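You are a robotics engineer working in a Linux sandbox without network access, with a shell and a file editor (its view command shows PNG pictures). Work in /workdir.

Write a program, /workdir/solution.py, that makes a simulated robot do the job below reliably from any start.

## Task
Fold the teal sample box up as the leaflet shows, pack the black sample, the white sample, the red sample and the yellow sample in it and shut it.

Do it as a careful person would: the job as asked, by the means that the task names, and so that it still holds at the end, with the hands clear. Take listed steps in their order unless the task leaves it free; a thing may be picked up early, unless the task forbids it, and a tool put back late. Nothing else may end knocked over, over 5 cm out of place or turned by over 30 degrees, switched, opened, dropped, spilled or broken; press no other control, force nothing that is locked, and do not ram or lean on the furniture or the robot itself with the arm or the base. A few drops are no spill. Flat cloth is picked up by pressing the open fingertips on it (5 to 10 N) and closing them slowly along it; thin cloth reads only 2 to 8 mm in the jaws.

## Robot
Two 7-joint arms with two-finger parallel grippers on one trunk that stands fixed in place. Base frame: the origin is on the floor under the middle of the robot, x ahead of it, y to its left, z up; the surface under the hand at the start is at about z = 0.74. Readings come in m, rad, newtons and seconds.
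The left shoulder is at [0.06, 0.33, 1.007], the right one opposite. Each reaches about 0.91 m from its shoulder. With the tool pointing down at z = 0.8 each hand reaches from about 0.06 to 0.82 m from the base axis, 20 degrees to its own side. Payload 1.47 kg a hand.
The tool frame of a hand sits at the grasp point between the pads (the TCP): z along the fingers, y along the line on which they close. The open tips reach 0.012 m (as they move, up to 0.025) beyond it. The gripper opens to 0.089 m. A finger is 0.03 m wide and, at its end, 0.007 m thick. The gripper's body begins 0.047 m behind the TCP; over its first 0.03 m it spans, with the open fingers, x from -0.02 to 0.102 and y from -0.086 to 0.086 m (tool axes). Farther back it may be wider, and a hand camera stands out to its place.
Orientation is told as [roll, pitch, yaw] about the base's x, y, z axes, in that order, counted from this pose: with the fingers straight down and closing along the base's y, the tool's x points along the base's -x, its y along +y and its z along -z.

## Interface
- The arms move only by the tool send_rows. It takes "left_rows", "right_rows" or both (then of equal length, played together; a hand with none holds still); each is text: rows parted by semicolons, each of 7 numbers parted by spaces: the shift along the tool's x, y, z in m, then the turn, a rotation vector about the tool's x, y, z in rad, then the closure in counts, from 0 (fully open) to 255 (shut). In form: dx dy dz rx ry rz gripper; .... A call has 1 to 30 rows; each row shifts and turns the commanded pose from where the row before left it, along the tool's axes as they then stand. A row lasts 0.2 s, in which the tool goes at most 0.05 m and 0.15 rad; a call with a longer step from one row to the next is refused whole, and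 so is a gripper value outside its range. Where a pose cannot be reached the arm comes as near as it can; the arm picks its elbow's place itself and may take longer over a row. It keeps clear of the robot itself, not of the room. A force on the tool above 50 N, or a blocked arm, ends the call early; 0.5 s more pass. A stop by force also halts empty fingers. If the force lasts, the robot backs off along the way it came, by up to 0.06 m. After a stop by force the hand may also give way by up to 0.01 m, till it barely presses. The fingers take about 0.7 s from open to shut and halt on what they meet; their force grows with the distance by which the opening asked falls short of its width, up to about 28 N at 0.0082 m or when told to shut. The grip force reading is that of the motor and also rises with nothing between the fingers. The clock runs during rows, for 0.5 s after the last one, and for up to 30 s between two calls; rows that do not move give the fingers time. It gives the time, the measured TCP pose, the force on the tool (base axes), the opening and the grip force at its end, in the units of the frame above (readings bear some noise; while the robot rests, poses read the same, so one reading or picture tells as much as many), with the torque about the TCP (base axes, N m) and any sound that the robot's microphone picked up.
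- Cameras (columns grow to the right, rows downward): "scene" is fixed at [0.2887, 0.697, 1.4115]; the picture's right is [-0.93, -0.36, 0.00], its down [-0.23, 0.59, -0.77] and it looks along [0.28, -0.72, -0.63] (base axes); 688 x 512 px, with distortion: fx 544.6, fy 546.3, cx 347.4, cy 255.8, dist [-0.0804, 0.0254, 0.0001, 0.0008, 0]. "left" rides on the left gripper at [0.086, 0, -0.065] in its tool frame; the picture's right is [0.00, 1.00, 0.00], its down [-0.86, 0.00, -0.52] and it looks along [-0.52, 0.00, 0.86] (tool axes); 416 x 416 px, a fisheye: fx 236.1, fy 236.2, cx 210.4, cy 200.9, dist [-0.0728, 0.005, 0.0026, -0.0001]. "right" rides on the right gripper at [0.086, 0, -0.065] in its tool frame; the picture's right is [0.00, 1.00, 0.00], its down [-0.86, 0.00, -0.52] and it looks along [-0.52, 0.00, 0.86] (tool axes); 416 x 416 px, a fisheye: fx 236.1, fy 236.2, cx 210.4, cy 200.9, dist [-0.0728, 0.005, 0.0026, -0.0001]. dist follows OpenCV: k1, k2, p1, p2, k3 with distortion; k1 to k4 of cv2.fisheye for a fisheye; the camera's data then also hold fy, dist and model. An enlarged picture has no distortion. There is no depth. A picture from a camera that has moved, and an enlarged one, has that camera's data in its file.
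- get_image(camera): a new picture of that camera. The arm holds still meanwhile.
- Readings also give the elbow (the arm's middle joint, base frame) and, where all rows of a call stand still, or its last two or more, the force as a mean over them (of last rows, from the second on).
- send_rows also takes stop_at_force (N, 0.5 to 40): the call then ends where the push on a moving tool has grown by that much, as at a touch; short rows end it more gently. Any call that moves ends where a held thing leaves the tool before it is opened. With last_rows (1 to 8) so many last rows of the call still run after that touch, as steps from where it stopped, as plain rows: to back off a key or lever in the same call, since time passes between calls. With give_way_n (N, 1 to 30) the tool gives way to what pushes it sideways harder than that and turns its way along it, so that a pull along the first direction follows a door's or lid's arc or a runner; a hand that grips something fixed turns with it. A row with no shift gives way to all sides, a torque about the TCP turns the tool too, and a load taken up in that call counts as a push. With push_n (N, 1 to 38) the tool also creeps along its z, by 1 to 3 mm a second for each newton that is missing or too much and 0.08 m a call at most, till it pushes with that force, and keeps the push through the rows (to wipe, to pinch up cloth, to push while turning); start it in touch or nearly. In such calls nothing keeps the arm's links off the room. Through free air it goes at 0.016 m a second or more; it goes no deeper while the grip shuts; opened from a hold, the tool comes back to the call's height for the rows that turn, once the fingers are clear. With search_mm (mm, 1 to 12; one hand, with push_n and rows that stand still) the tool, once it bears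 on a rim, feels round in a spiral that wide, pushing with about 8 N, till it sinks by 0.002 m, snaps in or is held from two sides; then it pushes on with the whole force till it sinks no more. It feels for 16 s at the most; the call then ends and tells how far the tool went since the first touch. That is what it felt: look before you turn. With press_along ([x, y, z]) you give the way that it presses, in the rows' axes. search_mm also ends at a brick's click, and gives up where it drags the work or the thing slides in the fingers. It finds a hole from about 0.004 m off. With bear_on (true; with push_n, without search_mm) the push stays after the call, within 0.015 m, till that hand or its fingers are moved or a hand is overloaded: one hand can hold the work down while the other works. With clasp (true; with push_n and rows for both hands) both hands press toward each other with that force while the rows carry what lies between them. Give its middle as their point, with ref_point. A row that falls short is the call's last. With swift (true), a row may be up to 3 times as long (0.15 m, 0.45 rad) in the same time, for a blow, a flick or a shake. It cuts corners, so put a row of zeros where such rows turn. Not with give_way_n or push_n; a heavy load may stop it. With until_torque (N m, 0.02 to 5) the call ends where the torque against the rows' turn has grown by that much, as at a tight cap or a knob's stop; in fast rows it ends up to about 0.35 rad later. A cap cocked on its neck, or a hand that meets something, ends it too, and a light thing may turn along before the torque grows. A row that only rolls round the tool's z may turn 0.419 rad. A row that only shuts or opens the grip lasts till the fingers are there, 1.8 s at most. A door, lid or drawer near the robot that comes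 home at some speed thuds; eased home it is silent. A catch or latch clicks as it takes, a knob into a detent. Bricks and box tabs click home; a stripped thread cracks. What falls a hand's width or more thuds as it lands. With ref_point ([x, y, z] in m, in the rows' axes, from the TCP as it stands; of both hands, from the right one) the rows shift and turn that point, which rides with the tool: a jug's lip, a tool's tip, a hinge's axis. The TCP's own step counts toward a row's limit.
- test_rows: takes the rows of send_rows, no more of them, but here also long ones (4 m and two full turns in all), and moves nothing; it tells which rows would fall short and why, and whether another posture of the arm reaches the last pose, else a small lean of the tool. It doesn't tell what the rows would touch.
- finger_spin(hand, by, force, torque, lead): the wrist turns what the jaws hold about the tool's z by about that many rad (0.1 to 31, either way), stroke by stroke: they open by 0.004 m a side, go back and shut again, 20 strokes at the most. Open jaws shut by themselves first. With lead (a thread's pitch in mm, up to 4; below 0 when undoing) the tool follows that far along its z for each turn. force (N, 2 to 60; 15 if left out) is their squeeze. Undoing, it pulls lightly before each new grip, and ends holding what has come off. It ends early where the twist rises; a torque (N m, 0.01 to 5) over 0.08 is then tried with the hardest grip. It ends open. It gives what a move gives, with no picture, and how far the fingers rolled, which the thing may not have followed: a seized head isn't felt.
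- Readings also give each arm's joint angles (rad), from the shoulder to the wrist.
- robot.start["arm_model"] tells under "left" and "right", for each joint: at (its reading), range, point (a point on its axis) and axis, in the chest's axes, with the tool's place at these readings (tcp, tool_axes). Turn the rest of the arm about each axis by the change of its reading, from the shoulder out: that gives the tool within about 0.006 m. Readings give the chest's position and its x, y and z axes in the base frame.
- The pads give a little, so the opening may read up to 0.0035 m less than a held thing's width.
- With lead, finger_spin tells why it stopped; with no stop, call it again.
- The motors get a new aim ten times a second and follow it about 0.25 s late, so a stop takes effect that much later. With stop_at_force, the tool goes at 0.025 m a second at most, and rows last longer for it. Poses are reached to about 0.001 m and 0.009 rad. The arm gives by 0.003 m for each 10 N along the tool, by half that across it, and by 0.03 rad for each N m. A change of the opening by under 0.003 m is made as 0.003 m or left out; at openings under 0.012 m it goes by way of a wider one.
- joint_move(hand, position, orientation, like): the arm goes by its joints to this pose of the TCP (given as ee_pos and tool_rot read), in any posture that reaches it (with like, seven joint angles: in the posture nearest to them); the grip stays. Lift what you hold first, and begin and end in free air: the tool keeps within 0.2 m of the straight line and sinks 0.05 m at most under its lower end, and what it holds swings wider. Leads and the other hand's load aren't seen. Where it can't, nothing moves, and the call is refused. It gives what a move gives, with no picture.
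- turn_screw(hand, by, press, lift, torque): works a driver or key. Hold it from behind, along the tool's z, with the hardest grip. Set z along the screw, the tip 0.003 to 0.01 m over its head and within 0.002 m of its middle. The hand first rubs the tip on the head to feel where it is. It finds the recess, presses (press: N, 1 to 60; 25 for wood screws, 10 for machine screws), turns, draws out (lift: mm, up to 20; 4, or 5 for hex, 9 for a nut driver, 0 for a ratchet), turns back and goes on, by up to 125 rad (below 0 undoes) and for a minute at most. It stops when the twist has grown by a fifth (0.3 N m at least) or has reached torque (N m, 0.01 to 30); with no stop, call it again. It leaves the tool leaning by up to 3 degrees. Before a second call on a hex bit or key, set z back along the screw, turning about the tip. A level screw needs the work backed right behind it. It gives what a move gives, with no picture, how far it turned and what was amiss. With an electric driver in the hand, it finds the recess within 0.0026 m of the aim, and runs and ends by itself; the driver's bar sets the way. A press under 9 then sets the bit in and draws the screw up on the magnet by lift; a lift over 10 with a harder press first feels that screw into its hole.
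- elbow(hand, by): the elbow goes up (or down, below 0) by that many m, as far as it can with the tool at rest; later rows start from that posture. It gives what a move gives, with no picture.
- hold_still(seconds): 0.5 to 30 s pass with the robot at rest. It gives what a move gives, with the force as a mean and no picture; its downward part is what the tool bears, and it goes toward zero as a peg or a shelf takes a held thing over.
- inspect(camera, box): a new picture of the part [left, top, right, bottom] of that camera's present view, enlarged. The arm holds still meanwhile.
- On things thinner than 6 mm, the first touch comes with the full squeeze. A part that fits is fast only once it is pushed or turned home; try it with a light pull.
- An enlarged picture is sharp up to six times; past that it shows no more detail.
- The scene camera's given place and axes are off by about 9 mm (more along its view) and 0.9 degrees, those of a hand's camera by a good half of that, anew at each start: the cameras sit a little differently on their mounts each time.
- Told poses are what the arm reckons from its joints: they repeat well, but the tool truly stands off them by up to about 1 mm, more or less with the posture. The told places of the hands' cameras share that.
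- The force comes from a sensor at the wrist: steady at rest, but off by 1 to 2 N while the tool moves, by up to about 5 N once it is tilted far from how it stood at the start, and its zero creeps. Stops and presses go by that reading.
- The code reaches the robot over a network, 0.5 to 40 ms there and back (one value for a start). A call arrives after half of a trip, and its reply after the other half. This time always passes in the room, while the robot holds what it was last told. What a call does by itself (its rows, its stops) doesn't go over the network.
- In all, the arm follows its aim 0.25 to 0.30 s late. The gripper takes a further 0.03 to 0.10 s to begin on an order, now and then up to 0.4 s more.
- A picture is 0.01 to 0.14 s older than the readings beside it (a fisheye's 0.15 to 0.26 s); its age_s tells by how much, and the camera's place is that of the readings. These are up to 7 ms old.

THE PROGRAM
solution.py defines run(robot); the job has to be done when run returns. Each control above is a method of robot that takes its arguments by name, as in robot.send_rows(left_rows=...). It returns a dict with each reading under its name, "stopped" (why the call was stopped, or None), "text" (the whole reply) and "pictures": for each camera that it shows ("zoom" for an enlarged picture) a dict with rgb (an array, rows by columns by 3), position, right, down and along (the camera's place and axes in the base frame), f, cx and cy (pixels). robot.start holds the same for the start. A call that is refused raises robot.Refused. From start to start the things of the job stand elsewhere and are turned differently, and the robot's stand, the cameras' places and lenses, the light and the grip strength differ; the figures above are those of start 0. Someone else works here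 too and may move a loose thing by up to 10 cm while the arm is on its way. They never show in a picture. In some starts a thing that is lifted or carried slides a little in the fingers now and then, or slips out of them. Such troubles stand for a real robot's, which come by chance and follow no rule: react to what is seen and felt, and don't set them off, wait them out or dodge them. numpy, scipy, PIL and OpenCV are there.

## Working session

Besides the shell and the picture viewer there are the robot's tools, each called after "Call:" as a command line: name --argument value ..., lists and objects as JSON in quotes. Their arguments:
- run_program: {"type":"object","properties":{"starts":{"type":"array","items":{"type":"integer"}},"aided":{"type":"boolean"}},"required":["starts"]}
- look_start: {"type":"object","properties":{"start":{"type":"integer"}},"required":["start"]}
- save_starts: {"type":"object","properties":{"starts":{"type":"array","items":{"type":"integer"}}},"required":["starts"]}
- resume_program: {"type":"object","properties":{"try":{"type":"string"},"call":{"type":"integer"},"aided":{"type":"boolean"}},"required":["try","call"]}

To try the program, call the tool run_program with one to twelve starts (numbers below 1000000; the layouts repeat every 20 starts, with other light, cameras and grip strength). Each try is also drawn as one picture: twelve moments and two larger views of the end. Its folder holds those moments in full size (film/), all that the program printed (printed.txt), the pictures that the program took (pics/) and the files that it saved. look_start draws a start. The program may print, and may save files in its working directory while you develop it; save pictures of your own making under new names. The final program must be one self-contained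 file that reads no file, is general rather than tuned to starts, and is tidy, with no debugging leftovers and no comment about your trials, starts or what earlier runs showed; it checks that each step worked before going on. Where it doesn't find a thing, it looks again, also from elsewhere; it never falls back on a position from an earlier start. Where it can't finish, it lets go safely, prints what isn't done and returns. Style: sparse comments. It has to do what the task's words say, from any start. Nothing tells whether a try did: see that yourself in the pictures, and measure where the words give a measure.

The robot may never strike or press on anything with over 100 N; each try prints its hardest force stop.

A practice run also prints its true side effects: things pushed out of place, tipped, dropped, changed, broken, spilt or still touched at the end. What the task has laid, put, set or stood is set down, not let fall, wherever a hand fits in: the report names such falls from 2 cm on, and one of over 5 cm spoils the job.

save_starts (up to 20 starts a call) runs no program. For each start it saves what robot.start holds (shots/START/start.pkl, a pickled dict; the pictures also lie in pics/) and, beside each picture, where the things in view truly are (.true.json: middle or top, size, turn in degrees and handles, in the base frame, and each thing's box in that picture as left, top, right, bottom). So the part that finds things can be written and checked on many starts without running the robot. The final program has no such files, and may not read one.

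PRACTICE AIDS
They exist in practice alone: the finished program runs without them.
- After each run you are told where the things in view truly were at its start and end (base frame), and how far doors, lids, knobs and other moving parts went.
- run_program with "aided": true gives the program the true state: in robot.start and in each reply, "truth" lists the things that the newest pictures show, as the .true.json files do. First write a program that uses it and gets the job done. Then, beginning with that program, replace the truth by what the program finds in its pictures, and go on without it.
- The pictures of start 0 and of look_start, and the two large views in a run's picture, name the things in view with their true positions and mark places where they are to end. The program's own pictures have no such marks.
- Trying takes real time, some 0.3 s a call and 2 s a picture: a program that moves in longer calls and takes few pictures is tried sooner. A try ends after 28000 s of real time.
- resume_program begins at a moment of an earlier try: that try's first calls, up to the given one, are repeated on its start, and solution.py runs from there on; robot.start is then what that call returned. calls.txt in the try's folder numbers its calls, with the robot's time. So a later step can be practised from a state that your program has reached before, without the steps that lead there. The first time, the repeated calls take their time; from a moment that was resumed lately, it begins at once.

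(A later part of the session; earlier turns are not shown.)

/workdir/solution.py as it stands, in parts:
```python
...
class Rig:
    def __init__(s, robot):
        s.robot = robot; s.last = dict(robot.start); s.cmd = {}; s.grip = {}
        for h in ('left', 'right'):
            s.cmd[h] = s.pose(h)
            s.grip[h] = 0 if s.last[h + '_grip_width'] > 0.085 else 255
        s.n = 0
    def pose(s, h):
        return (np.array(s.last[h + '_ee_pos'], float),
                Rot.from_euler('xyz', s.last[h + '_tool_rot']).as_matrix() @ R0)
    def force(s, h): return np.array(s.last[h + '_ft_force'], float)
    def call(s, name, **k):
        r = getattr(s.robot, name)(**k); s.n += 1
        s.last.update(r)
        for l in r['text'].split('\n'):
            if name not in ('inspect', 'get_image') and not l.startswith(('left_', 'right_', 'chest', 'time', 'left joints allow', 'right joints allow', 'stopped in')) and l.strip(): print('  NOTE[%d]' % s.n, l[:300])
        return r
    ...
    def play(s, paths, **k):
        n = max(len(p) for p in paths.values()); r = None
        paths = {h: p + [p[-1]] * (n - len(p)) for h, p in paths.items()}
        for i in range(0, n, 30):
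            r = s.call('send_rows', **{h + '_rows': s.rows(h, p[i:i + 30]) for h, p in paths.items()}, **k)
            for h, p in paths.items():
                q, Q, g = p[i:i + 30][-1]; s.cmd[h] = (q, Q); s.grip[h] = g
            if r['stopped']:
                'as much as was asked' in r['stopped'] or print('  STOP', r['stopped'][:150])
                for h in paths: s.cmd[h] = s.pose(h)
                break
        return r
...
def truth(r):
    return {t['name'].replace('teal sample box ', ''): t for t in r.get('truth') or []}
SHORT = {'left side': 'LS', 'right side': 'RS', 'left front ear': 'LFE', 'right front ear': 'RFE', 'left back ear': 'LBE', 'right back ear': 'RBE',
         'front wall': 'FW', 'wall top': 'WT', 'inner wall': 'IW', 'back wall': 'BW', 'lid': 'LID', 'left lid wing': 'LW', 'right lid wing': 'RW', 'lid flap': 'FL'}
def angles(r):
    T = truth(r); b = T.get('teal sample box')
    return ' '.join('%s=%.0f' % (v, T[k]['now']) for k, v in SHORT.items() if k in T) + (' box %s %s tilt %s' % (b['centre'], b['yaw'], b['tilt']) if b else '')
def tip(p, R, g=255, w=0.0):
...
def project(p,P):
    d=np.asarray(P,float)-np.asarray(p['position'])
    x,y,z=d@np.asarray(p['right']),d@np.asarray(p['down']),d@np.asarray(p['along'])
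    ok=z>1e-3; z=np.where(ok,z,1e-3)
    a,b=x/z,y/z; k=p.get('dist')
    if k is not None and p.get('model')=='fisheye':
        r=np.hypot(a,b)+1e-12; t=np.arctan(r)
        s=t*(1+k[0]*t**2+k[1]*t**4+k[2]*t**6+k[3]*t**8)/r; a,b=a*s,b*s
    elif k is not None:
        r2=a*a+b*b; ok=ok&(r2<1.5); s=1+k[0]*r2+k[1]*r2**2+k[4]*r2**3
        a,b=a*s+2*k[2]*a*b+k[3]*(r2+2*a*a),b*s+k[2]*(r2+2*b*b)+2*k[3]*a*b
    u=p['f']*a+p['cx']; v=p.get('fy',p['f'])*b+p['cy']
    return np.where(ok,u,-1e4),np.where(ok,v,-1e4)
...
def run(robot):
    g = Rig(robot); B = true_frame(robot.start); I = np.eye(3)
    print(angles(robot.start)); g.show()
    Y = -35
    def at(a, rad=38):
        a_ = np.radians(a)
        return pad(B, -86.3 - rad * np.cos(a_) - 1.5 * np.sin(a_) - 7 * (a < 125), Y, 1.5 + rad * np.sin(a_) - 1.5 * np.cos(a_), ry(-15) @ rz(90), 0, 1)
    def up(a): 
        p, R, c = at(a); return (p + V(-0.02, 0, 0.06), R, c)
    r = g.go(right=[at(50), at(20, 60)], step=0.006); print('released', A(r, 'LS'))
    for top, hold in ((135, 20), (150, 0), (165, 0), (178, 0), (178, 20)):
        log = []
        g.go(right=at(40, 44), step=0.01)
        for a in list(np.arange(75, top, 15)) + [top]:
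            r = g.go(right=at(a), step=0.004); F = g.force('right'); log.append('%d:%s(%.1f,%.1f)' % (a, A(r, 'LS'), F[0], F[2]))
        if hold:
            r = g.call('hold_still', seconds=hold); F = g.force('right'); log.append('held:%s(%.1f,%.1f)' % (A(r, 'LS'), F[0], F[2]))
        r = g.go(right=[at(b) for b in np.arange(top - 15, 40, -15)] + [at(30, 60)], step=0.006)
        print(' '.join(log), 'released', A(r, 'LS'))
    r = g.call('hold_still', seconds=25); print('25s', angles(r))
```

View /workdir/runs/016_start7/film.png

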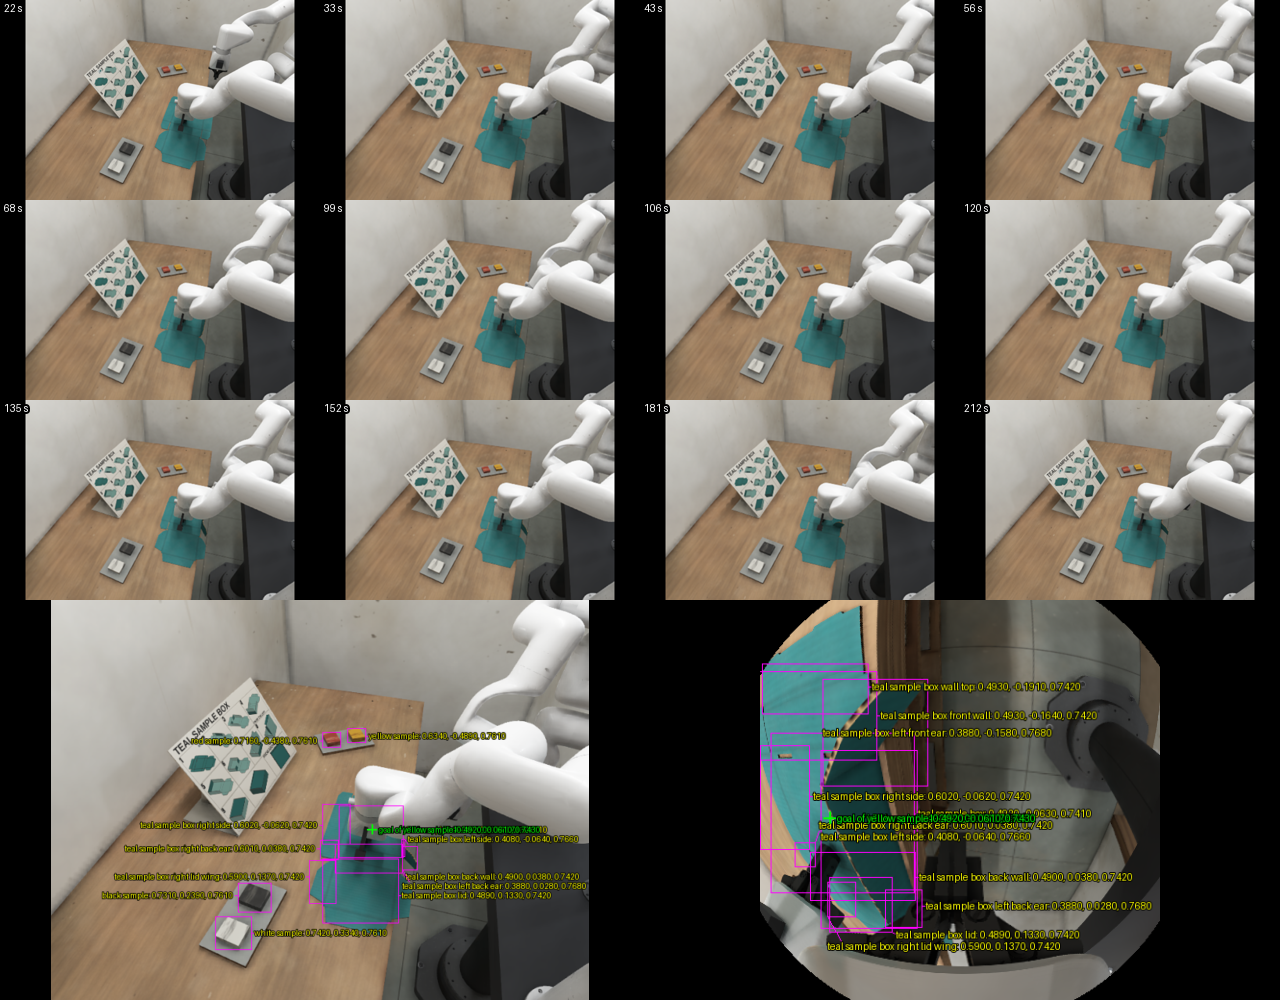

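```bash
cd /workdir
python3 -c "import mujoco" 2>&1 | tail -1
cat > lib1.py <<'EOF'
import numpy as np, cv2, json
from scipy.spatial.transform import Rotation as Rot

R0 = np.diag([-1.0, 1.0, -1.0])
def rx(d): return Rot.from_euler('x', d, degrees=True).as_matrix()
def ry(d): return Rot.from_euler('y', d, degrees=True).as_matrix()
def rz(d): return Rot.from_euler('z', d, degrees=True).as_matrix()
def V(*a): return np.array(a, float)
def sin(d): return np.sin(np.radians(d))
def cos(d): return np.cos(np.radians(d))
UP = V(0, 0, 1)
def reach(w): return np.sqrt(55.0 ** 2 - (w / 2 - 9.0) ** 2) - 30.04
def count(w): return 255 if w <= 0 else int(np.clip(round((88.9 - w) / 0.351), 0, 255))

def split(h, R):
    z = -R[:, 2]; ax = np.cross(UP, z); n = np.linalg.norm(ax)
    t = ax / n * np.arctan2(n, z[2]) if n > 1e-9 else np.zeros(3)
    M = Rot.from_rotvec(-t).as_matrix() @ R @ R0
    y = np.degrees(np.arctan2(M[1, 0], M[0, 0]))
    y = (y + 40) % 360 - 40 if h == 'left' else -((-y + 40) % 360 - 40)
    return np.r_[t, np.radians(y)]
def join(o): return Rot.from_rotvec(o[:3]).as_matrix() @ rz(np.degrees(o[3])) @ R0

class Rig:
    """Poses are (TCP in mm, rotation, opening in mm)."""
    def __init__(s, robot):
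        s.robot = robot; s.last = dict(robot.start); s.n = 0; s.cmd = {}
        for h in ('left', 'right'): s.cmd[h] = (*s.pose(h), s.width(h) if s.width(h) > 1 else 0)
    def pose(s, h):
        return np.array(s.last[h + '_ee_pos']) * 1000, Rot.from_euler('xyz', s.last[h + '_tool_rot']).as_matrix() @ R0
    def width(s, h): return s.last[h + '_grip_width'] * 1000
    def force(s, h): return np.array(s.last[h + '_ft_force'], float)
    def call(s, name, **k):
        r = getattr(s.robot, name)(**k); s.n += 1; s.last.update(r)
        for l in r['text'].split('\n'):
            if name not in ('inspect', 'get_image') and not l.startswith(('left_', 'right_', 'chest', 'time', 'left joints allow', 'right joints allow', 'stopped in')) and l.strip(): print('  NOTE[%d]' % s.n, l[:200])
        return r
    def rows(s, h, path):
        p, R, _ = s.cmd[h]; out = []
        for q, Q, w in path:
            out.append(' '.join('%.5f' % v for v in (*(R.T @ (q - p) / 1000), *Rot.from_matrix(R.T @ Q).as_rotvec())) + ' %d' % count(w))
            p, R = q, Q
        return '; '.join(out)
    def play(s, paths, **k):
        for i in range(0, len(next(iter(paths.values()))), 30):
            r = s.call('send_rows', **{h + '_rows': s.rows(h, p[i:i + 30]) for h, p in paths.items()}, **k)
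            for h, p in paths.items(): s.cmd[h] = p[i:i + 30][-1]
            if r['stopped']:
                'as much as was asked' in r['stopped'] or print('  STOP', r['stopped'][:150])
                for h in paths: s.cmd[h] = (*s.pose(h), s.cmd[h][2])
                break
        return r
    def go(s, hands, step=40, turn=7.5, **k):
        hands = {h: (w if isinstance(w, list) else [w]) for h, w in hands.items()}
        paths = {h: [] for h in hands}; at = {h: s.cmd[h] for h in hands}
        for i in range(max(len(w) for w in hands.values())):
            to = {h: w[min(i, len(w) - 1)] for h, w in hands.items()}
            o = {h: split(h, at[h][1]) for h in hands}; do = {h: split(h, to[h][1]) - o[h] for h in hands}
            n = int(np.ceil(max(max(np.linalg.norm(to[h][0] - at[h][0]) / step, np.degrees(np.linalg.norm(do[h][:3]) + abs(do[h][3])) / turn, 1e-6) for h in hands)))
            for h in hands:
                paths[h] += [(at[h][0] + f * (to[h][0] - at[h][0]), join(o[h] + f * do[h]), at[h][2] + f * (to[h][2] - at[h][2])) for f in np.arange(1, n + 1) / n]
            at = to
        return s.play(paths, **k)
    def shifted(s, h, d): return moved(s.cmd[h], d)
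    def wait(s, t): return s.call('hold_still', seconds=t)
    def press(s, h, pose, newton):
        s.go({h: moved(pose, 10 * UP)}); zero = s.wait(0.5)[h + '_ft_force'][2]
        s.go({h: moved(pose, -12 * UP)}, step=1.5, stop_at_force=3)
        for _ in range(4):
            miss = newton - (s.force(h)[2] - zero)
            if abs(miss) < 1.5: break
            s.go({h: s.shifted(h, -UP * np.clip(miss / 3.3, -3, 3))}, step=1.5)

def moved(pose, d): return (pose[0] + d, pose[1], pose[2])
def turned(pose, about, R): return (about + R @ (pose[0] - about), R @ pose[1], pose[2])

class Frame:
    """Box frame: x away from the robot, y toward the lid; mirrored when the lid points to the right."""
    def __init__(s, o, yaw, m):
        s.o = np.array(o, float); s.yaw = yaw; s.m = m; s.R = rz(yaw) @ np.diag([1.0, m, 1.0])
        s.lid, s.front = ('left', 'right')[::m]
    def p(s, *q): return s.o + s.R @ V(*q)
    def inv(s, p): return s.R.T @ (np.asarray(p) - s.o)
    def tip(s, q, Q, w=0, finger=None):
        """Pose with the middle between the tips, or the inner end edge of the finger toward `finger`, at q."""
        T = Q @ R0; q = V(*q) - T[:, 2] * reach(w)
        if finger is not None: q = q - np.sign(T[:, 1] @ finger) * T[:, 1] * w / 2
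        return s.p(*q), s.R @ T @ np.diag([1.0, s.m, 1.0]), w

def lean(e, t): return Rot.from_rotvec(np.cross(UP, e) * np.radians(t)).as_matrix()
X, Y = V(1, 0, 0), V(0, 1, 0)

# ---- dev
def truth(r): return {t['name'].replace('teal sample box ', ''): t for t in r.get('truth') or []}
SHORT = {'left side': 'LS', 'right side': 'RS', 'left front ear': 'LFE', 'right front ear': 'RFE', 'left back ear': 'LBE', 'right back ear': 'RBE',
         'front wall': 'FW', 'wall top': 'WT', 'inner wall': 'IW', 'back wall': 'BW', 'lid': 'LID', 'left lid wing': 'LW', 'right lid wing': 'RW', 'lid flap': 'FL'}
INV = {v: k for k, v in SHORT.items()}
def angles(r):
    T = truth(r); b = T.get('teal sample box')
    return ' '.join('%s=%.0f' % (v, T[k]['now']) for k, v in SHORT.items() if k in T) + (' box %s %s tilt %s' % (b['centre'], b['yaw'], b['tilt']) if b else '')
def A(r, *ks): return ','.join('%.0f' % truth(r)[INV[k]]['now'] if INV[k] in truth(r) else '?' for k in ks)
def true_frame(r, old=None):
    T = truth(r); ys = []
    for k, off in (('left side', 90), ('right side', 90), ('front wall', 0), ('back wall', 0), ('lid', 0), ('lid flap', 0), ('wall top', 0), ('inner wall', 0)):
        if k in T: ys.append(np.degrees(np.arctan2(T[k]['axis'][1], T[k]['axis'][0])) - off)
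    b = T.get('teal sample box'); y0 = b['yaw'] if b else old.yaw + (180 if old.m < 0 else 0)
    yaw = y0 + np.mean([(y - y0 + 90) % 180 - 90 for y in ys])
    os_ = [V(*b['centre'][:2])] if b else []
    for k, v in (('left side', (-86.3, 0)), ('right side', (86.3, 0)), ('front wall', (0, -76.5)), ('back wall', (0, 76.5))):
        if k in T: os_.append(V(*T[k]['pivot'][:2]) - rz(yaw)[:2, :2] @ V(*v) / 1000)
    m = 1 if cos(yaw) > 0 else -1
    return Frame([*np.mean(os_, 0) * 1000, 740], (yaw + 90) % 180 - 90, m)
def FF(g, h, z=0): return '(%.1f %.1f %.1f)' % tuple(g.force(h) - z)
def project(p, P):
    d = np.asarray(P, float) / 1000 - np.asarray(p['position'])
    x, y, z = d @ np.asarray(p['right']), d @ np.asarray(p['down']), d @ np.asarray(p['along'])
    ok = z > 1e-3; z = np.where(ok, z, 1e-3); a, b = x / z, y / z; k = p.get('dist')
    if k is not None and p.get('model') == 'fisheye':
        r = np.hypot(a, b) + 1e-12; t = np.arctan(r)
        s = t * (1 + k[0] * t ** 2 + k[1] * t ** 4 + k[2] * t ** 6 + k[3] * t ** 8) / r; a, b = a * s, b * s
    elif k is not None:
        r2 = a * a + b * b; ok = ok & (r2 < 1.5); s = 1 + k[0] * r2 + k[1] * r2 ** 2 + k[4] * r2 ** 3
        a, b = a * s + 2 * k[2] * a * b + k[3] * (r2 + 2 * a * a), b * s + k[2] * (r2 + 2 * b * b) + 2 * k[3] * a * b
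    return np.where(ok, p['f'] * a + p['cx'], -1e4), np.where(ok, p.get('fy', p['f']) * b + p['cy'], -1e4)
EOF
cat > e7.py <<'EOF'
def push_point(hinge, e, L, a, t, low, bite):
    """Where the pad's end edge stands while it holds a panel at angle a."""
    along, out = cos(a) * e + sin(a) * UP, sin(a) * e - cos(a) * UP
    if a < 90 - t:
        return hinge + (L - bite * min(1, (90 - t - a) / 30)) * along + 1.5 * out - low * (sin(t) * e + cos(t) * UP)
    return hinge + (L - low) * along + 1.5 * out

def fold(g, B, h, hinge, e, L, top, Q, key, holder=None, edge=None, tilt=0, t=20, w=50, low=9, bite=4, hold=15):
    Q = lean(e, t) @ Q; log = []
    def at(a, b=bite): return B.tip(push_point(hinge, e, L, a, t, low, b), Q, w, e)
    pivot = B.p(edge, 0, 0) if tilt else None
    def tip_(pose, d): return turned(pose, pivot, B.R @ ry(-d) @ B.R.T) if tilt else pose
    g.go({h: moved(at(0, -12), 50 * UP)})
    if tilt:
        flat = g.cmd[holder]; r = g.go({holder: tip_(flat, tilt)}, turn=1); print('tilted', angles(r), FF(g, holder))
    g.go({h: tip_(at(0, -12), tilt)}, step=15); z = g.force(h)
    r = g.go({h: tip_(at(0), tilt)}, step=2); log.append('in:%s%s' % (A(r, key), FF(g, h, z)))
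    a0 = 0
    if tilt:
        a0 = 24
        for f in (0.33, 0.66, 1):
            r = g.go({h: tip_(at(a0 * f), tilt * (1 - f)), holder: tip_(flat, tilt * (1 - f))}, step=1, turn=0.4); log.append('%.0f:%s%s' % (a0 * f, A(r, key), FF(g, h, z)))
        print('flat again', angles(r), FF(g, holder))
    for a in [a for a in (10, 25, 45, 70, 100, 125, 150) if a0 + 5 < a < top] + [top]:
        r = g.go({h: [at(b) for b in np.linspace(a0, a, 5)[1:]]}, step=3); a0 = a; log.append('%d:%s%s' % (a, A(r, key), FF(g, h, z)))
    if hold: g.wait(hold)
    r = g.go({h: [at(b) for b in np.arange(top - 10, 64, -10)] + [moved(at(65), B.R @ (8 * e + 30 * UP))]}, step=8)
    print(key, ' '.join(log), 'rest', angles(r))

def run(robot):
    g = Rig(robot); B = true_frame(robot.start); L_, F_ = B.lid, B.front
    g.go({F_: (V(340, -250, 900), rz(90) @ R0, 0), L_: moved(B.tip((-20, 50, 3), lean(Y, 25) @ rz(270), 88), 100 * UP)})
    g.go({F_: (V(365, -250, 750), rz(90) @ R0, 0)})
    g.go({F_: (V(420, -250, 750), rz(90) @ R0, 0)}, step=1.5, stop_at_force=2)
    edge = g.pose(F_)[0][0] + 7; print('edge', edge, FF(g, F_))
    g.go({F_: [g.shifted(F_, V(-15, 0, 0)), g.shifted(F_, V(-15, 0, 150))]})
    goal = Frame((edge + 45, -60, 740), 0, 1)
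    g.press(L_, B.tip((-32, 35, 8), lean(Y, 25) @ rz(270), 88), 10)
    for i in range(3):
        B = true_frame(g.last); print(np.round(B.o, 1), round(B.yaw, 1), FF(g, L_))
        if np.linalg.norm(B.o - goal.o) < 3 and abs(B.yaw) < 1: break
        g.go({L_: moved(turned(g.cmd[L_], B.o, rz(-B.yaw)), goal.o - B.o)}, step=8, turn=2)
    g.go({L_: g.shifted(L_, 20 * UP)}, step=5); B = true_frame(g.last)
    g.press(L_, B.tip((-32, 35, 8), lean(Y, 25) @ rz(270), 88), 14)
    B = true_frame(g.last); print(g.n, np.round(B.o, 1), round(B.yaw, 1), FF(g, L_), B.inv(g.pose(L_)[0]))
    fold(g, B, F_, V(86.3, -45, 1.5), X, 48.4, 134, rz(90), 'RS', L_, edge - B.o[0], 5)
    print(g.n)
    g.go({F_: g.shifted(F_, V(0, -60, 60)), L_: g.shifted(L_, 20 * UP)}, step=10); B = true_frame(g.last)
    g.press(L_, B.tip((0, 35, 8), lean(Y, 25) @ rz(270), 0), 12); B = true_frame(g.last)
    fold(g, B, F_, V(-86.3, -45, 1.5), -X, 48.4, 134, rz(90), 'LS')
    print(g.n)
EOF
cat lib1.py e7.py > solution.py
```

```text
(no output)
```

Call:
run_program --starts '[7]' --aided true

```text
start 7: the program crashed; ended at 92 s after 44 calls; force stops 0; side effects: sample box on the floor; picture: runs/017_start7/film.png
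truly, at the start (base frame, m): teal sample box middle [0.582, -0.102, 0.741], turned -1.0 degrees; black sample middle [0.731, 0.239, 0.761], turned -7.0 degrees; teal sample box inside top [0.582, -0.1, 0.743], turned -1.0 degrees; white sample middle [0.742, 0.334, 0.761], turned -7.0 degrees; red sample middle [0.716, -0.438, 0.761], turned 122.0 degrees; yellow sample middle [0.634, -0.489, 0.761], turned 122.0 degrees; teal sample box left lid wing middle [0.484, 0.098, 0.741], turned to 0.0 degrees (shut 90.0, open 0.0); teal sample box left back ear middle [0.473, -0.001, 0.741], turned to 0.0 degrees (shut 90.0, open 0.0); teal sample box lid middle [0.584, 0.094, 0.741], turned to 0.0 degrees (shut 90.0, open 0.0); teal sample box left front ear middle [0.471, -0.203, 0.741], turned to -0.0 degrees (shut 90.0, open 0.0); teal sample box back wall middle [0.583, -0.001, 0.741], turned to -0.0 degrees (shut 90.0, open 0.0); teal sample box lid flap middle [0.585, 0.185, 0.741], turned to 0.0 degrees (shut 90.0, open 0.0); teal sample box left side middle [0.472, -0.101, 0.741], turned to 0.0 degrees (shut 90.0, open 0.0); teal sample box inner wall middle [0.581, -0.257, 0.741], turned to 0.0 degrees (shut 90.0, open 0.0); teal sample box wall top middle [0.581, -0.23, 0.741], turned to -0.0 degrees (shut 90.0, open 0.0); teal sample box front wall middle [0.581, -0.203, 0.741], turned to -0.0 degrees (shut 90.0, open 0.0)
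truly, at the end (base frame, m): teal sample box middle [0.437, 0.066, 0.002], turned -13.0 degrees; black sample middle [0.731, 0.239, 0.761], turned -7.0 degrees; teal sample box inside top [0.438, 0.068, 0.003], turned -13.0 degrees; white sample middle [0.742, 0.334, 0.761], turned -7.0 degrees; red sample middle [0.716, -0.438, 0.761], turned 122.0 degrees; yellow sample middle [0.634, -0.489, 0.761], turned 122.0 degrees; parts board middle [0.675, -0.464, 0.746], turned 122.0 degrees; leaflet middle [0.936, -0.153, 0.873], turned -94.0 degrees; parts board middle [0.737, 0.286, 0.746], turned -7.0 degrees
truly, parts that move: teal sample box left lid wing turns from 90 (shut) to 0 (open) degrees: 0 at the start, 0 to 0 on the way, 0 at the end; teal sample box left back ear turns from 90 (shut) to 0 (open) degrees: 0 at the start, 0 to 0.1 on the way, 0.1 at the end; teal sample box lid turns from 90 (shut) to 0 (open) degrees: 0 at the start, -1.3 to 0 on the way, -1.3 at the end; teal sample box left front ear turns from 90 (shut) to 0 (open) degrees: -0 at the start, -0 to -0 on the way, 0 at the end; teal sample box back wall turns from 90 (shut) to 0 (open) degrees: -0 at the start, -0.9 to -0 on the way, -0.9 at the end; teal sample box lid flap turns from 90 (shut) to 0 (open) degrees: 0 at the start, 0 to 0.1 on the way, 0.1 at the end; teal sample box left side turns from 90 (shut) to 0 (open) degrees: 0 at the start, -2.4 to 0 on the way, -1.3 at the end; teal sample box inner wall turns from 90 (shut) to 0 (open) degrees: 0 at the start, 0 to 0 on the way, -0 at the end
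edge 393.79999999999995 (-0.3 -0.1 -0.6)
[ 583.2 -102.2  740. ] -0.6 (-3.1 3.0 9.5)
[467.2 -65.6 740. ] 0.0 (3.5 -1.1 8.2)
[443.4 -59.6 740. ] 0.6 (4.1 -0.9 9.2)
23 [436.2 -59.4 740. ] 0.0 (-2.7 3.2 13.0) [-31.5  39.9  19.6]
tilted LS=-2 RS=0 LFE=0 RFE=0 LBE=0 RBE=0 FW=0 WT=-0 BW=0 LID=-0 box [0.436, -0.06, 0.745] 0.0 tilt 5 (-2.1 1.7 12.7)
flat again LS=-2 RS=8 RFE=0 LBE=0 RBE=0 FW=0 WT=-0 IW=-0 BW=0 LID=-0 box [0.432, -0.06, 0.743] -1.0 tilt 3 (0.8 0.2 9.5)
  STOP stopped in row 6 (left hand): the held thing left the tool; the commanded pose is now the measured one
RS in:1(3.4 -1.1 0.0) 8:4(3.1 -2.0 -1.0) 16:7(2.7 -2.1 -1.6) 24:8(2.0 -2.1 -2.3) 45:4(1.3 -1.3 -1.0) 70:6(3.1 -2.9 -1.2) 100:7(4.2 -3.5 -0.2) 125:7(3.4 -3.7 -0.7) 134:7(3.5 -3.5 -0.5) rest LS=-1 RS=0 RFE=-0 LBE=0 RBE=0 FW=0 WT=-0 IW=-0 BW=0 LID=-0 box [0.384, -0.035, 0.741] -14.0 tilt 2
37
  NOTE[40] heard: thud, thud
  return _methods._mean(a, axis=axis, dtype=dtype,
  ret = ret.dtype.type(ret / rcount)
Traceback (most recent call last):
  File "solution.py", line 174, in run
    fold(g, B, F_, V(-86.3, -45, 1.5), -X, 48.4, 134, rz(90), 'LS')
    ~~~~^^^^^^^^^^^^^^^^^^^^^^^^^^^^^^^^^^^^^^^^^^^^^^^^^^^^^^^^^^^
  File "solution.py", line 137, in fold
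    g.go({h: moved(at(0, -12), 50 * UP)})
    ~~~~^^^^^^^^^^^^^^^^^^^^^^^^^^^^^^^^^
  File "solution.py", line 59, in go
    n = int(np.ceil(max(max(np.linalg.norm(to[h][0] - at[h][0]) / step, np.degrees(np.linalg.norm(do[h][:3]) + abs(do[h][3])) / turn, 1e-6) for h in hands)))
ValueError: cannot convert float NaN to integer
```

```bash
cd /workdir && sed -n 14,24p runs/017_start7/calls.txt && python3 - <<'EOF'
s=open('e7.py').read()
i=s.index('def run(robot):')
head=s[:i].replace("log.append('%.0f:%s%s' % (a0 * f, A(r, key), FF(g, h, z)))","log.append('%.0f:%s%s%s' % (a0 * f, A(r, key), FF(g, h, z), FF(g, holder)))")
head=head.replace("holder: tip_(flat, tilt * (1 - f))}","holder: moved(tip_(flat, tilt * (1 - f)), -2 * f * UP)}")
open('e8.py','w').write(head+'''def run(robot):
    g = Rig(robot); B = true_frame(robot.start); L_, F_ = B.lid, B.front; edge = 393.8
    g.press(L_, B.tip((-32, 20, 8), lean(Y, 25) @ rz(270), 88), 24)
    B = true_frame(g.last); print(g.n, np.round(B.o, 1), round(B.yaw, 1), FF(g, L_), B.inv(g.pose(L_)[0]))
    fold(g, B, F_, V(86.3, -45, 1.5), X, 48.4, 134, rz(90), 'RS', L_, edge - B.o[0], 5)
    print(g.n)
    g.go({F_: g.shifted(F_, V(0, -60, 60)), L_: g.shifted(L_, 20 * UP)}, step=10); B = true_frame(g.last)
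    g.press(L_, B.tip((0, 25, 8), lean(Y, 25) @ rz(270), 0), 22); B = true_frame(g.last)
    fold(g, B, F_, V(-86.3, -45, 1.5), -X, 48.4, 134, rz(90), 'LS')
    print(g.n)
''')
EOF
cat lib1.py e8.py > solution.py
```

```text
14 30.9 s send_rows
15 31.6 s send_rows
16 33.0 s send_rows
17 33.9 s send_rows
18 34.9 s hold_still
19 37.1 s send_rows
20 38.1 s send_rows
21 39.0 s send_rows
22 39.8 s send_rows
23 40.5 s send_rows
24 43.0 s send_rows
```

Call:
resume_program --try "runs/017_start7" --call 16 --aided true

```text
start 7: the program ran to its end; ended at 129 s after 41 calls; force stops 0; side effects: sample box is still touched; picture: runs/018_start7/film.png
truly, at the start (base frame, m): teal sample box middle [0.582, -0.102, 0.741], turned -1.0 degrees; black sample middle [0.731, 0.239, 0.761], turned -7.0 degrees; teal sample box inside top [0.582, -0.1, 0.743], turned -1.0 degrees; white sample middle [0.742, 0.334, 0.761], turned -7.0 degrees; red sample middle [0.716, -0.438, 0.761], turned 122.0 degrees; yellow sample middle [0.634, -0.489, 0.761], turned 122.0 degrees; teal sample box left lid wing middle [0.484, 0.098, 0.741], turned to 0.0 degrees (shut 90.0, open 0.0); teal sample box left back ear middle [0.473, -0.001, 0.741], turned to 0.0 degrees (shut 90.0, open 0.0); teal sample box lid middle [0.584, 0.094, 0.741], turned to 0.0 degrees (shut 90.0, open 0.0); teal sample box left front ear middle [0.471, -0.203, 0.741], turned to -0.0 degrees (shut 90.0, open 0.0); teal sample box back wall middle [0.583, -0.001, 0.741], turned to -0.0 degrees (shut 90.0, open 0.0); teal sample box lid flap middle [0.585, 0.185, 0.741], turned to 0.0 degrees (shut 90.0, open 0.0); teal sample box left side middle [0.472, -0.101, 0.741], turned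 to 0.0 degrees (shut 90.0, open 0.0); teal sample box inner wall middle [0.581, -0.257, 0.741], turned to 0.0 degrees (shut 90.0, open 0.0); teal sample box wall top middle [0.581, -0.23, 0.741], turned to -0.0 degrees (shut 90.0, open 0.0); teal sample box front wall middle [0.581, -0.203, 0.741], turned to -0.0 degrees (shut 90.0, open 0.0)
truly, at the end (base frame, m): teal sample box middle [0.44, -0.063, 0.741], turned 0.0 degrees; black sample middle [0.731, 0.239, 0.761], turned -7.0 degrees; teal sample box inside top [0.44, -0.061, 0.743], turned 0.0 degrees; white sample middle [0.742, 0.334, 0.761], turned -7.0 degrees; red sample middle [0.716, -0.438, 0.761], turned 122.0 degrees; yellow sample middle [0.634, -0.489, 0.761], turned 122.0 degrees; teal sample box back wall middle [0.441, 0.038, 0.741], turned to 0.0 degrees (shut 90.0, open 0.0); teal sample box left side middle [0.348, -0.063, 0.765], turned to 74.9 degrees (shut 90.0, open 0.0); teal sample box left front ear middle [0.347, -0.165, 0.765], turned to 0.0 degrees (shut 90.0, open 0.0); teal sample box right side middle [0.533, -0.063, 0.765], turned to 74.9 degrees (shut 90.0, open 0.0); teal sample box left back ear middle [0.348, 0.038, 0.765], turned to 0.1 degrees (shut 90.0, open 0.0); teal sample box right back ear middle [0.533, 0.037, 0.765], turned to 0.0 degrees (shut 90.0, open 0.0); teal sample box front wall middle [0.44, -0.164, 0.742], turned to 0.1 degrees (shut 90.0, open 0.0); teal sample box wall top middle [0.44, -0.191, 0.742], turned to -0.0 degrees (shut 90.0, open 0.0); teal sample box lid middle [0.441, 0.133, 0.742], turned to -0.0 degrees (shut 90.0, open 0.0); teal sample box right front ear middle [0.533, -0.166, 0.765], turned to 0.0 degrees (shut 90.0, open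 0.0)
truly, parts that move: teal sample box left lid wing turns from 90 (shut) to 0 (open) degrees: 0 at the start, 0 to 0 on the way, 0 at the end; teal sample box left back ear turns from 90 (shut) to 0 (open) degrees: 0 at the start, 0 to 0.1 on the way, 0.1 at the end; teal sample box lid turns from 90 (shut) to 0 (open) degrees: 0 at the start, 0 to 0 on the way, -0 at the end; teal sample box left front ear turns from 90 (shut) to 0 (open) degrees: -0 at the start, -0 to -0 on the way, 0 at the end; teal sample box back wall turns from 90 (shut) to 0 (open) degrees: -0 at the start, -0 to -0 on the way, 0 at the end; teal sample box lid flap turns from 90 (shut) to 0 (open) degrees: 0 at the start, 0 to 0 on the way, 0 at the end; teal sample box left side turns from 90 (shut) to 0 (open) degrees: 0 at the start, -2.4 to 126.7 on the way, 74.9 at the end; teal sample box inner wall turns from 90 (shut) to 0 (open) degrees: 0 at the start, 0 to 0 on the way, -0 at the end
7 [436.2 -59.4 740. ] 0.0 (-4.8 6.0 20.8) [-30.6  25.2  19.2]
tilted LS=-2 RS=0 LFE=0 RFE=0 LBE=0 RBE=0 FW=0 WT=-0 BW=0 LID=-0 box [0.436, -0.06, 0.745] 0.0 tilt 5 (-5.4 4.4 22.1)
flat again LS=-2 RS=12 LFE=0 RFE=0 LBE=0 RBE=0 FW=0 WT=-0 IW=-0 BW=0 box [0.435, -0.061, 0.743] -1.0 tilt 3 (-2.1 2.1 22.4)
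RS in:1(4.2 0.7 -0.4) 8:4(4.8 -0.3 -0.9)(-2.7 3.1 21.0) 16:8(4.6 -0.6 -1.8)(-2.1 2.6 21.2) 24:12(5.9 -1.3 -2.4)(-2.1 2.1 22.4) 45:31(6.7 -1.4 -1.6) 70:58(4.8 -2.4 -0.2) 100:89(4.1 -2.1 1.3) 125:115(2.8 -1.7 2.5) 134:125(2.2 -2.4 3.1) rest LS=-2 RS=75 LFE=0 RFE=0 LBE=0 RBE=0 FW=0 WT=-0 BW=0 LID=-0 box [0.435, -0.061, 0.742] -1.0 tilt 1
21
  STOP stopped in row 8 (left hand): the held thing left the tool; the commanded pose is now the measured one
LS in:-2(-3.9 -1.8 0.0) 10:7(-2.8 -0.6 -1.7) 25:18(-3.1 -1.7 -4.0) 45:36(-5.4 -3.0 -1.9) 70:62(-3.4 -2.5 -1.2) 100:91(-3.7 -1.2 1.8) 125:117(-2.2 -1.4 3.1) 134:127(-1.4 -0.2 2.9) rest LS=75 RS=75 LFE=0 RFE=0 LBE=0 RBE=0 FW=0 WT=-0 BW=0 LID=-0 box [0.44, -0.063, 0.741] 0.0 tilt 0
41
```

```bash
cd /workdir && tail -2 runs/018_start7/calls.txt && python3 - <<'EOF'
s=open('lib1.py').read()
s=s.replace('''        for i in range(0, len(next(iter(paths.values()))), 30):
            r = s.call('send_rows', **{h + '_rows': s.rows(h, p[i:i + 30]) for h, p in paths.items()}, **k)
            for h, p in paths.items(): s.cmd[h] = p[i:i + 30][-1]
            if r['stopped']:
                'as much as was asked' in r['stopped'] or print('  STOP', r['stopped'][:150])
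                for h in paths: s.cmd[h] = (*s.pose(h), s.cmd[h][2])
                break
        return r''','''        i = 0
        while i < len(next(iter(paths.values()))):
            r = s.call('send_rows', **{h + '_rows': s.rows(h, p[i:i + 30]) for h, p in paths.items()}, **k)
            for h, p in paths.items(): s.cmd[h] = p[i:i + 30][-1]
            if r['stopped']:
                'as much as was asked' in r['stopped'] or print('  STOP', r['stopped'][:150])
                for h in paths: s.cmd[h] = (*s.pose(h), s.cmd[h][2])
                if 'left the tool' not in r['stopped']: break
                i += max(int(r['stopped'].split()[3]) - 1, 1)
            else: i += 30
        return r''')
open('lib1.py','w').write(s)
s=open('e8.py').read(); open('prim.py','w').write(s[:s.index('def run(robot):')]+'''
def fold_ear(g, B, h, sx, sy, key, Q, z=20, last=13):
    hinge = V(86.3 * sx, 73.2 * sy, z); log = []
    def at(b, off=0):
        r = np.interp(b, (90, 165), (35, 45))
        c = hinge + r * V(-sx * sin(b), sy * cos(b), 0) + (1.5 + off) * V(sx * cos(b), sy * sin(b), 0)
        c = c + V(sx * np.interp(b, (0, 35, 80, 100), (12, 7, 7, 0)), 15 * sy, 0)
        w = np.clip(87.8 - sx * c[0] + np.interp(b, (120, 160), (14, 0)), last, 62) if b > 90 else 62
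        return B.tip(c, Q, w, -sx * X)
    g.go({h: [moved(at(0, 22), 50 * UP), at(0, 22)]}, step=25); z0 = g.force(h); b0 = 0
    for b in (45, 90, 120, 145, 160, 166):
        r = g.go({h: [at(c) for c in np.linspace(b0, b, 5)[1:]]}, step=5); b0 = b; log.append('%d:%s%s' % (b, A(r, key, key[0] + 'S'), FF(g, h, z0)))
    r = g.wait(1.5); log.append('w%.1f %s' % (g.width(h), A(r, key)))
    r = g.go({h: [at(b) for b in (155, 140, 120, 100, 85)] + [at(85, 6), moved(at(85, 6), 50 * UP)]}, step=8)
    print(key, ' '.join(log), 'rest', A(r, key, key[0] + 'S'))
''')
open('e9.py','w').write('''
def run(robot):
    g = Rig(robot); B = true_frame(robot.start); L_, F_ = B.lid, B.front
    g.go({F_: g.shifted(F_, V(0, -60, 30)), L_: g.shifted(L_, 20 * UP)}, step=10)
    g.press(L_, B.tip((0, 40, 8), lean(Y, 30) @ rz(270), 0), 22); B = true_frame(g.last)
    fold_ear(g, B, F_, -1, -1, 'LFE', rz(90)); B = true_frame(g.last)
    fold_ear(g, B, F_, 1, -1, 'RFE', rz(90)); B = true_frame(g.last)
    print(g.n, angles(g.last)); g.call('get_image', camera='right')
    g.go({F_: B.tip((-68, -200, 80), rz(180), 50)})
    Q = lean(-Y, 20) @ rz(180); log = []; hinge = V(-68, -76.5, 1.5)
    def at(a, b=4): return B.tip(push_point(hinge, -Y, 103, a, 20, 10, b), Q, 50, -Y)
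    g.go({F_: [moved(at(0, -14), 50 * UP), at(0, -14)]}, step=15); z = g.force(F_); a0 = 0
    for a in (0, 5, 15, 30, 45, 60):
        r = g.go({F_: [at(b) for b in np.linspace(a0, a, 5)[1:]]}, step=3); a0 = a; log.append('%d:%s%s' % (a, A(r, 'FW', 'WT', 'IW', 'LS', 'LFE'), FF(g, F_, z)))
    g.wait(3)
    r = g.go({F_: [at(b) for b in (50, 40, 30, 20)] + [at(20, -15), moved(at(20, -15), 50 * UP)]}, step=6)
    print(' '.join(log), 'rest', angles(r), g.n); g.call('get_image', camera='right'); g.call('get_image', camera='scene')
''')
EOF
cat lib1.py prim.py e9.py > solution.py
```

```text
56 126.2 s hold_still
57 128.8 s send_rows
```

Call:
resume_program --try "runs/018_start7" --call 57 --aided true

```text
start 7: the program ran to its end; ended at 208 s after 39 calls; force stops 0; side effects: sample box is still touched; picture: runs/019_start7/film.png
truly, at the start (base frame, m): teal sample box middle [0.582, -0.102, 0.741], turned -1.0 degrees; black sample middle [0.731, 0.239, 0.761], turned -7.0 degrees; teal sample box inside top [0.582, -0.1, 0.743], turned -1.0 degrees; white sample middle [0.742, 0.334, 0.761], turned -7.0 degrees; red sample middle [0.716, -0.438, 0.761], turned 122.0 degrees; yellow sample middle [0.634, -0.489, 0.761], turned 122.0 degrees; teal sample box left lid wing middle [0.484, 0.098, 0.741], turned to 0.0 degrees (shut 90.0, open 0.0); teal sample box left back ear middle [0.473, -0.001, 0.741], turned to 0.0 degrees (shut 90.0, open 0.0); teal sample box lid middle [0.584, 0.094, 0.741], turned to 0.0 degrees (shut 90.0, open 0.0); teal sample box left front ear middle [0.471, -0.203, 0.741], turned to -0.0 degrees (shut 90.0, open 0.0); teal sample box back wall middle [0.583, -0.001, 0.741], turned to -0.0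 degrees (shut 90.0, open 0.0); teal sample box lid flap middle [0.585, 0.185, 0.741], turned to 0.0 degrees (shut 90.0, open 0.0); teal sample box left side middle [0.472, -0.101, 0.741], turned to 0.0 degrees (shut 90.0, open 0.0); teal sample box inner wall middle [0.581, -0.257, 0.741], turned to 0.0 degrees (shut 90.0, open 0.0); teal sample box wall top middle [0.581, -0.23, 0.741], turned to -0.0 degrees (shut 90.0, open 0.0); teal sample box front wall middle [0.581, -0.203, 0.741], turned to -0.0 degrees (shut 90.0, open 0.0)
truly, at the end (base frame, m): teal sample box middle [0.439, -0.061, 0.741], turned -2.0 degrees; black sample middle [0.731, 0.239, 0.761], turned -7.0 degrees; teal sample box inside top [0.439, -0.06, 0.743], turned -2.0 degrees; white sample middle [0.742, 0.334, 0.761], turned -7.0 degrees; red sample middle [0.716, -0.438, 0.761], turned 122.0 degrees; yellow sample middle [0.634, -0.489, 0.761], turned 122.0 degrees; teal sample box back wall middle [0.442, 0.039, 0.741], turned to 0.0 degrees (shut 90.0, open 0.0); teal sample box inner wall middle [0.435, -0.208, 0.777], turned to 1.4 degrees (shut 90.0, open 0.0); teal sample box left back ear middle [0.349, 0.041, 0.765], turned to 0.1 degrees (shut 90.0, open 0.0); teal sample box right back ear middle [0.535, 0.036, 0.765], turned to 0.0 degrees (shut 90.0, open 0.0); teal sample box left side middle [0.346, -0.059, 0.765], turned to 74.5 degrees (shut 90.0, open 0.0); teal sample box right side middle [0.532, -0.064, 0.765], turned to 74.7 degrees (shut 90.0, open 0.0); teal sample box wall top middle [0.435, -0.184, 0.764], turned to 1.4 degrees (shut 90.0, open 0.0); teal sample box left front ear middle [0.372, -0.131, 0.772], turned to 94.2 degrees (shut 90.0, open 0.0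); teal sample box front wall middle [0.436, -0.16, 0.752], turned to 25.8 degrees (shut 90.0, open 0.0); teal sample box right front ear middle [0.502, -0.135, 0.772], turned to 93.7 degrees (shut 90.0, open 0.0)
truly, parts that move: teal sample box left lid wing turns from 90 (shut) to 0 (open) degrees: 0 at the start, 0 to 0 on the way, 0 at the end; teal sample box left back ear turns from 90 (shut) to 0 (open) degrees: 0 at the start, 0 to 0.1 on the way, 0.1 at the end; teal sample box lid turns from 90 (shut) to 0 (open) degrees: 0 at the start, 0 to 0 on the way, -0 at the end; teal sample box left front ear turns from 90 (shut) to 0 (open) degrees: -0 at the start, -0 to 166 on the way, 94.2 at the end; teal sample box back wall turns from 90 (shut) to 0 (open) degrees: -0 at the start, -0 to -0 on the way, 0 at the end; teal sample box lid flap turns from 90 (shut) to 0 (open) degrees: 0 at the start, 0 to 0 on the way, 0 at the end; teal sample box left side turns from 90 (shut) to 0 (open) degrees: 0 at the start, -1.8 to 126.7 on the way, 74.5 at the end; teal sample box inner wall turns from 90 (shut) to 0 (open) degrees: 0 at the start, 0 to 9.9 on the way, 1.4 at the end
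LFE 45:46,89(-1.2 -0.5 0.7) 90:90,84(0.0 -0.6 0.4) 120:120,78(-0.2 -1.0 0.5) 145:144,82(-0.6 -1.1 0.5) 160:161,87(-0.2 -0.7 0.2) 166:166,87(-0.2 -0.9 0.3) w15.1 166 rest 94,74
RFE 45:47,89(0.9 -0.5 -0.4) 90:90,85(0.3 -0.6 0.0) 120:117,78(-0.7 -0.5 0.2) 145:142,85(0.0 -1.1 -0.2) 160:158,91(1.8 -2.3 0.0) 166:166,91(1.4 -1.8 -0.3) w13.9 166 rest 94,75
26 LS=74 RS=75 LFE=94 RFE=94 LBE=0 RBE=0 FW=0 WT=-0 IW=-0 BW=0 box [0.438, -0.062, 0.741] -1.0 tilt 0
0:0,-0,-0,74,94(-0.5 -6.7 -0.7) 5:3,2,1,74,94(-0.9 -6.2 0.2) 15:8,7,6,74,94(-0.3 -4.9 0.2) 30:19,11,10,74,94(-0.5 -3.3 -0.4) 45:34,11,10,74,94(-0.6 -1.8 -0.5) 60:51,9,8,74,94(-0.3 -0.7 -1.4) rest LS=74 RS=75 LFE=94 RFE=94 LBE=0 RBE=0 FW=26 WT=1 IW=1 BW=0 box [0.439, -0.061, 0.741] -2.0 tilt 0 37
```

```bash
cd /workdir && tail -1 runs/019_start7/calls.txt && cat >> prim.py <<'EOF'

def roll_pose(B, a, phi, Q, x=0, bite=2):
    D = lambda d: -cos(d) * Y + sin(d) * UP
    th = a + phi; t = np.interp(th, (215, 262), (20, 0)); across = cos(t) * Y + sin(t) * UP
    bend = V(x, -76.5, 1.5) + 48 * D(a) + 6.8 * D(a + phi / 2)
    if th < 70: c = bend + (46.7 - bite) * D(th) + 1.5 * D(th - 90) + 7 * (sin(t) * Y - cos(t) * UP)
    else: c = bend + np.interp(th, (70, 120), (39, 35)) * D(th) + 1.5 * D(th - 90)
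    c = c - across * np.interp(th, (145, 175), (7, 0))
    w = (c[1] + 78) / cos(t) + np.interp(th, (180, 225), (10, 0)) if th > 180 else 54
    return B.tip(c, lean(-Y, t) @ Q, min(w, 54), Y)
EOF
cat > e10.py <<'EOF'
def run(robot):
    g = Rig(robot); B = true_frame(robot.start); L_, F_ = B.lid, B.front
    g.cmd[L_] = g.shifted(L_, V(0, 0, 0)); print(FF(g, L_))
    Q = rz(180); log = []
    g.go({F_: [moved(roll_pose(B, 26, 2, Q, bite=-18), 50 * UP), roll_pose(B, 26, 2, Q, bite=-18)]}, step=20); z = g.force(F_); s0 = (26, 2)
    for s in ((26, 2), (45, 15), (70, 20), (90, 25), (90, 50), (90, 75), (90, 100), (90, 120), (90, 140), (90, 155), (90, 165), (90, 172), (90, 180)):
        r = g.go({F_: [roll_pose(B, *q, Q) for q in np.linspace(s0, s, 5)[1:]]}, step=4); s0 = s
        print(s, A(r, 'FW', 'WT', 'IW'), A(r, 'LS', 'RS', 'LFE', 'RFE'), FF(g, F_, z), 'w%.1f' % g.width(F_), g.last[F_ + '_grasp_force'])
    p, R, w = g.cmd[F_]
    r = g.go({F_: [(p, R, 0)]}); print(angles(r), g.width(F_), g.last[F_ + '_grasp_force'], g.n)
    r = g.go({F_: [(p, R, 40)] * 3}); r = g.go({F_: g.shifted(F_, 80 * UP)}, step=10); print(angles(r), g.n)
    g.call('get_image', camera='right'); g.call('get_image', camera='scene')
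EOF
cat lib1.py prim.py e10.py > solution.py
```

```text
96 207.7 s get_image
```

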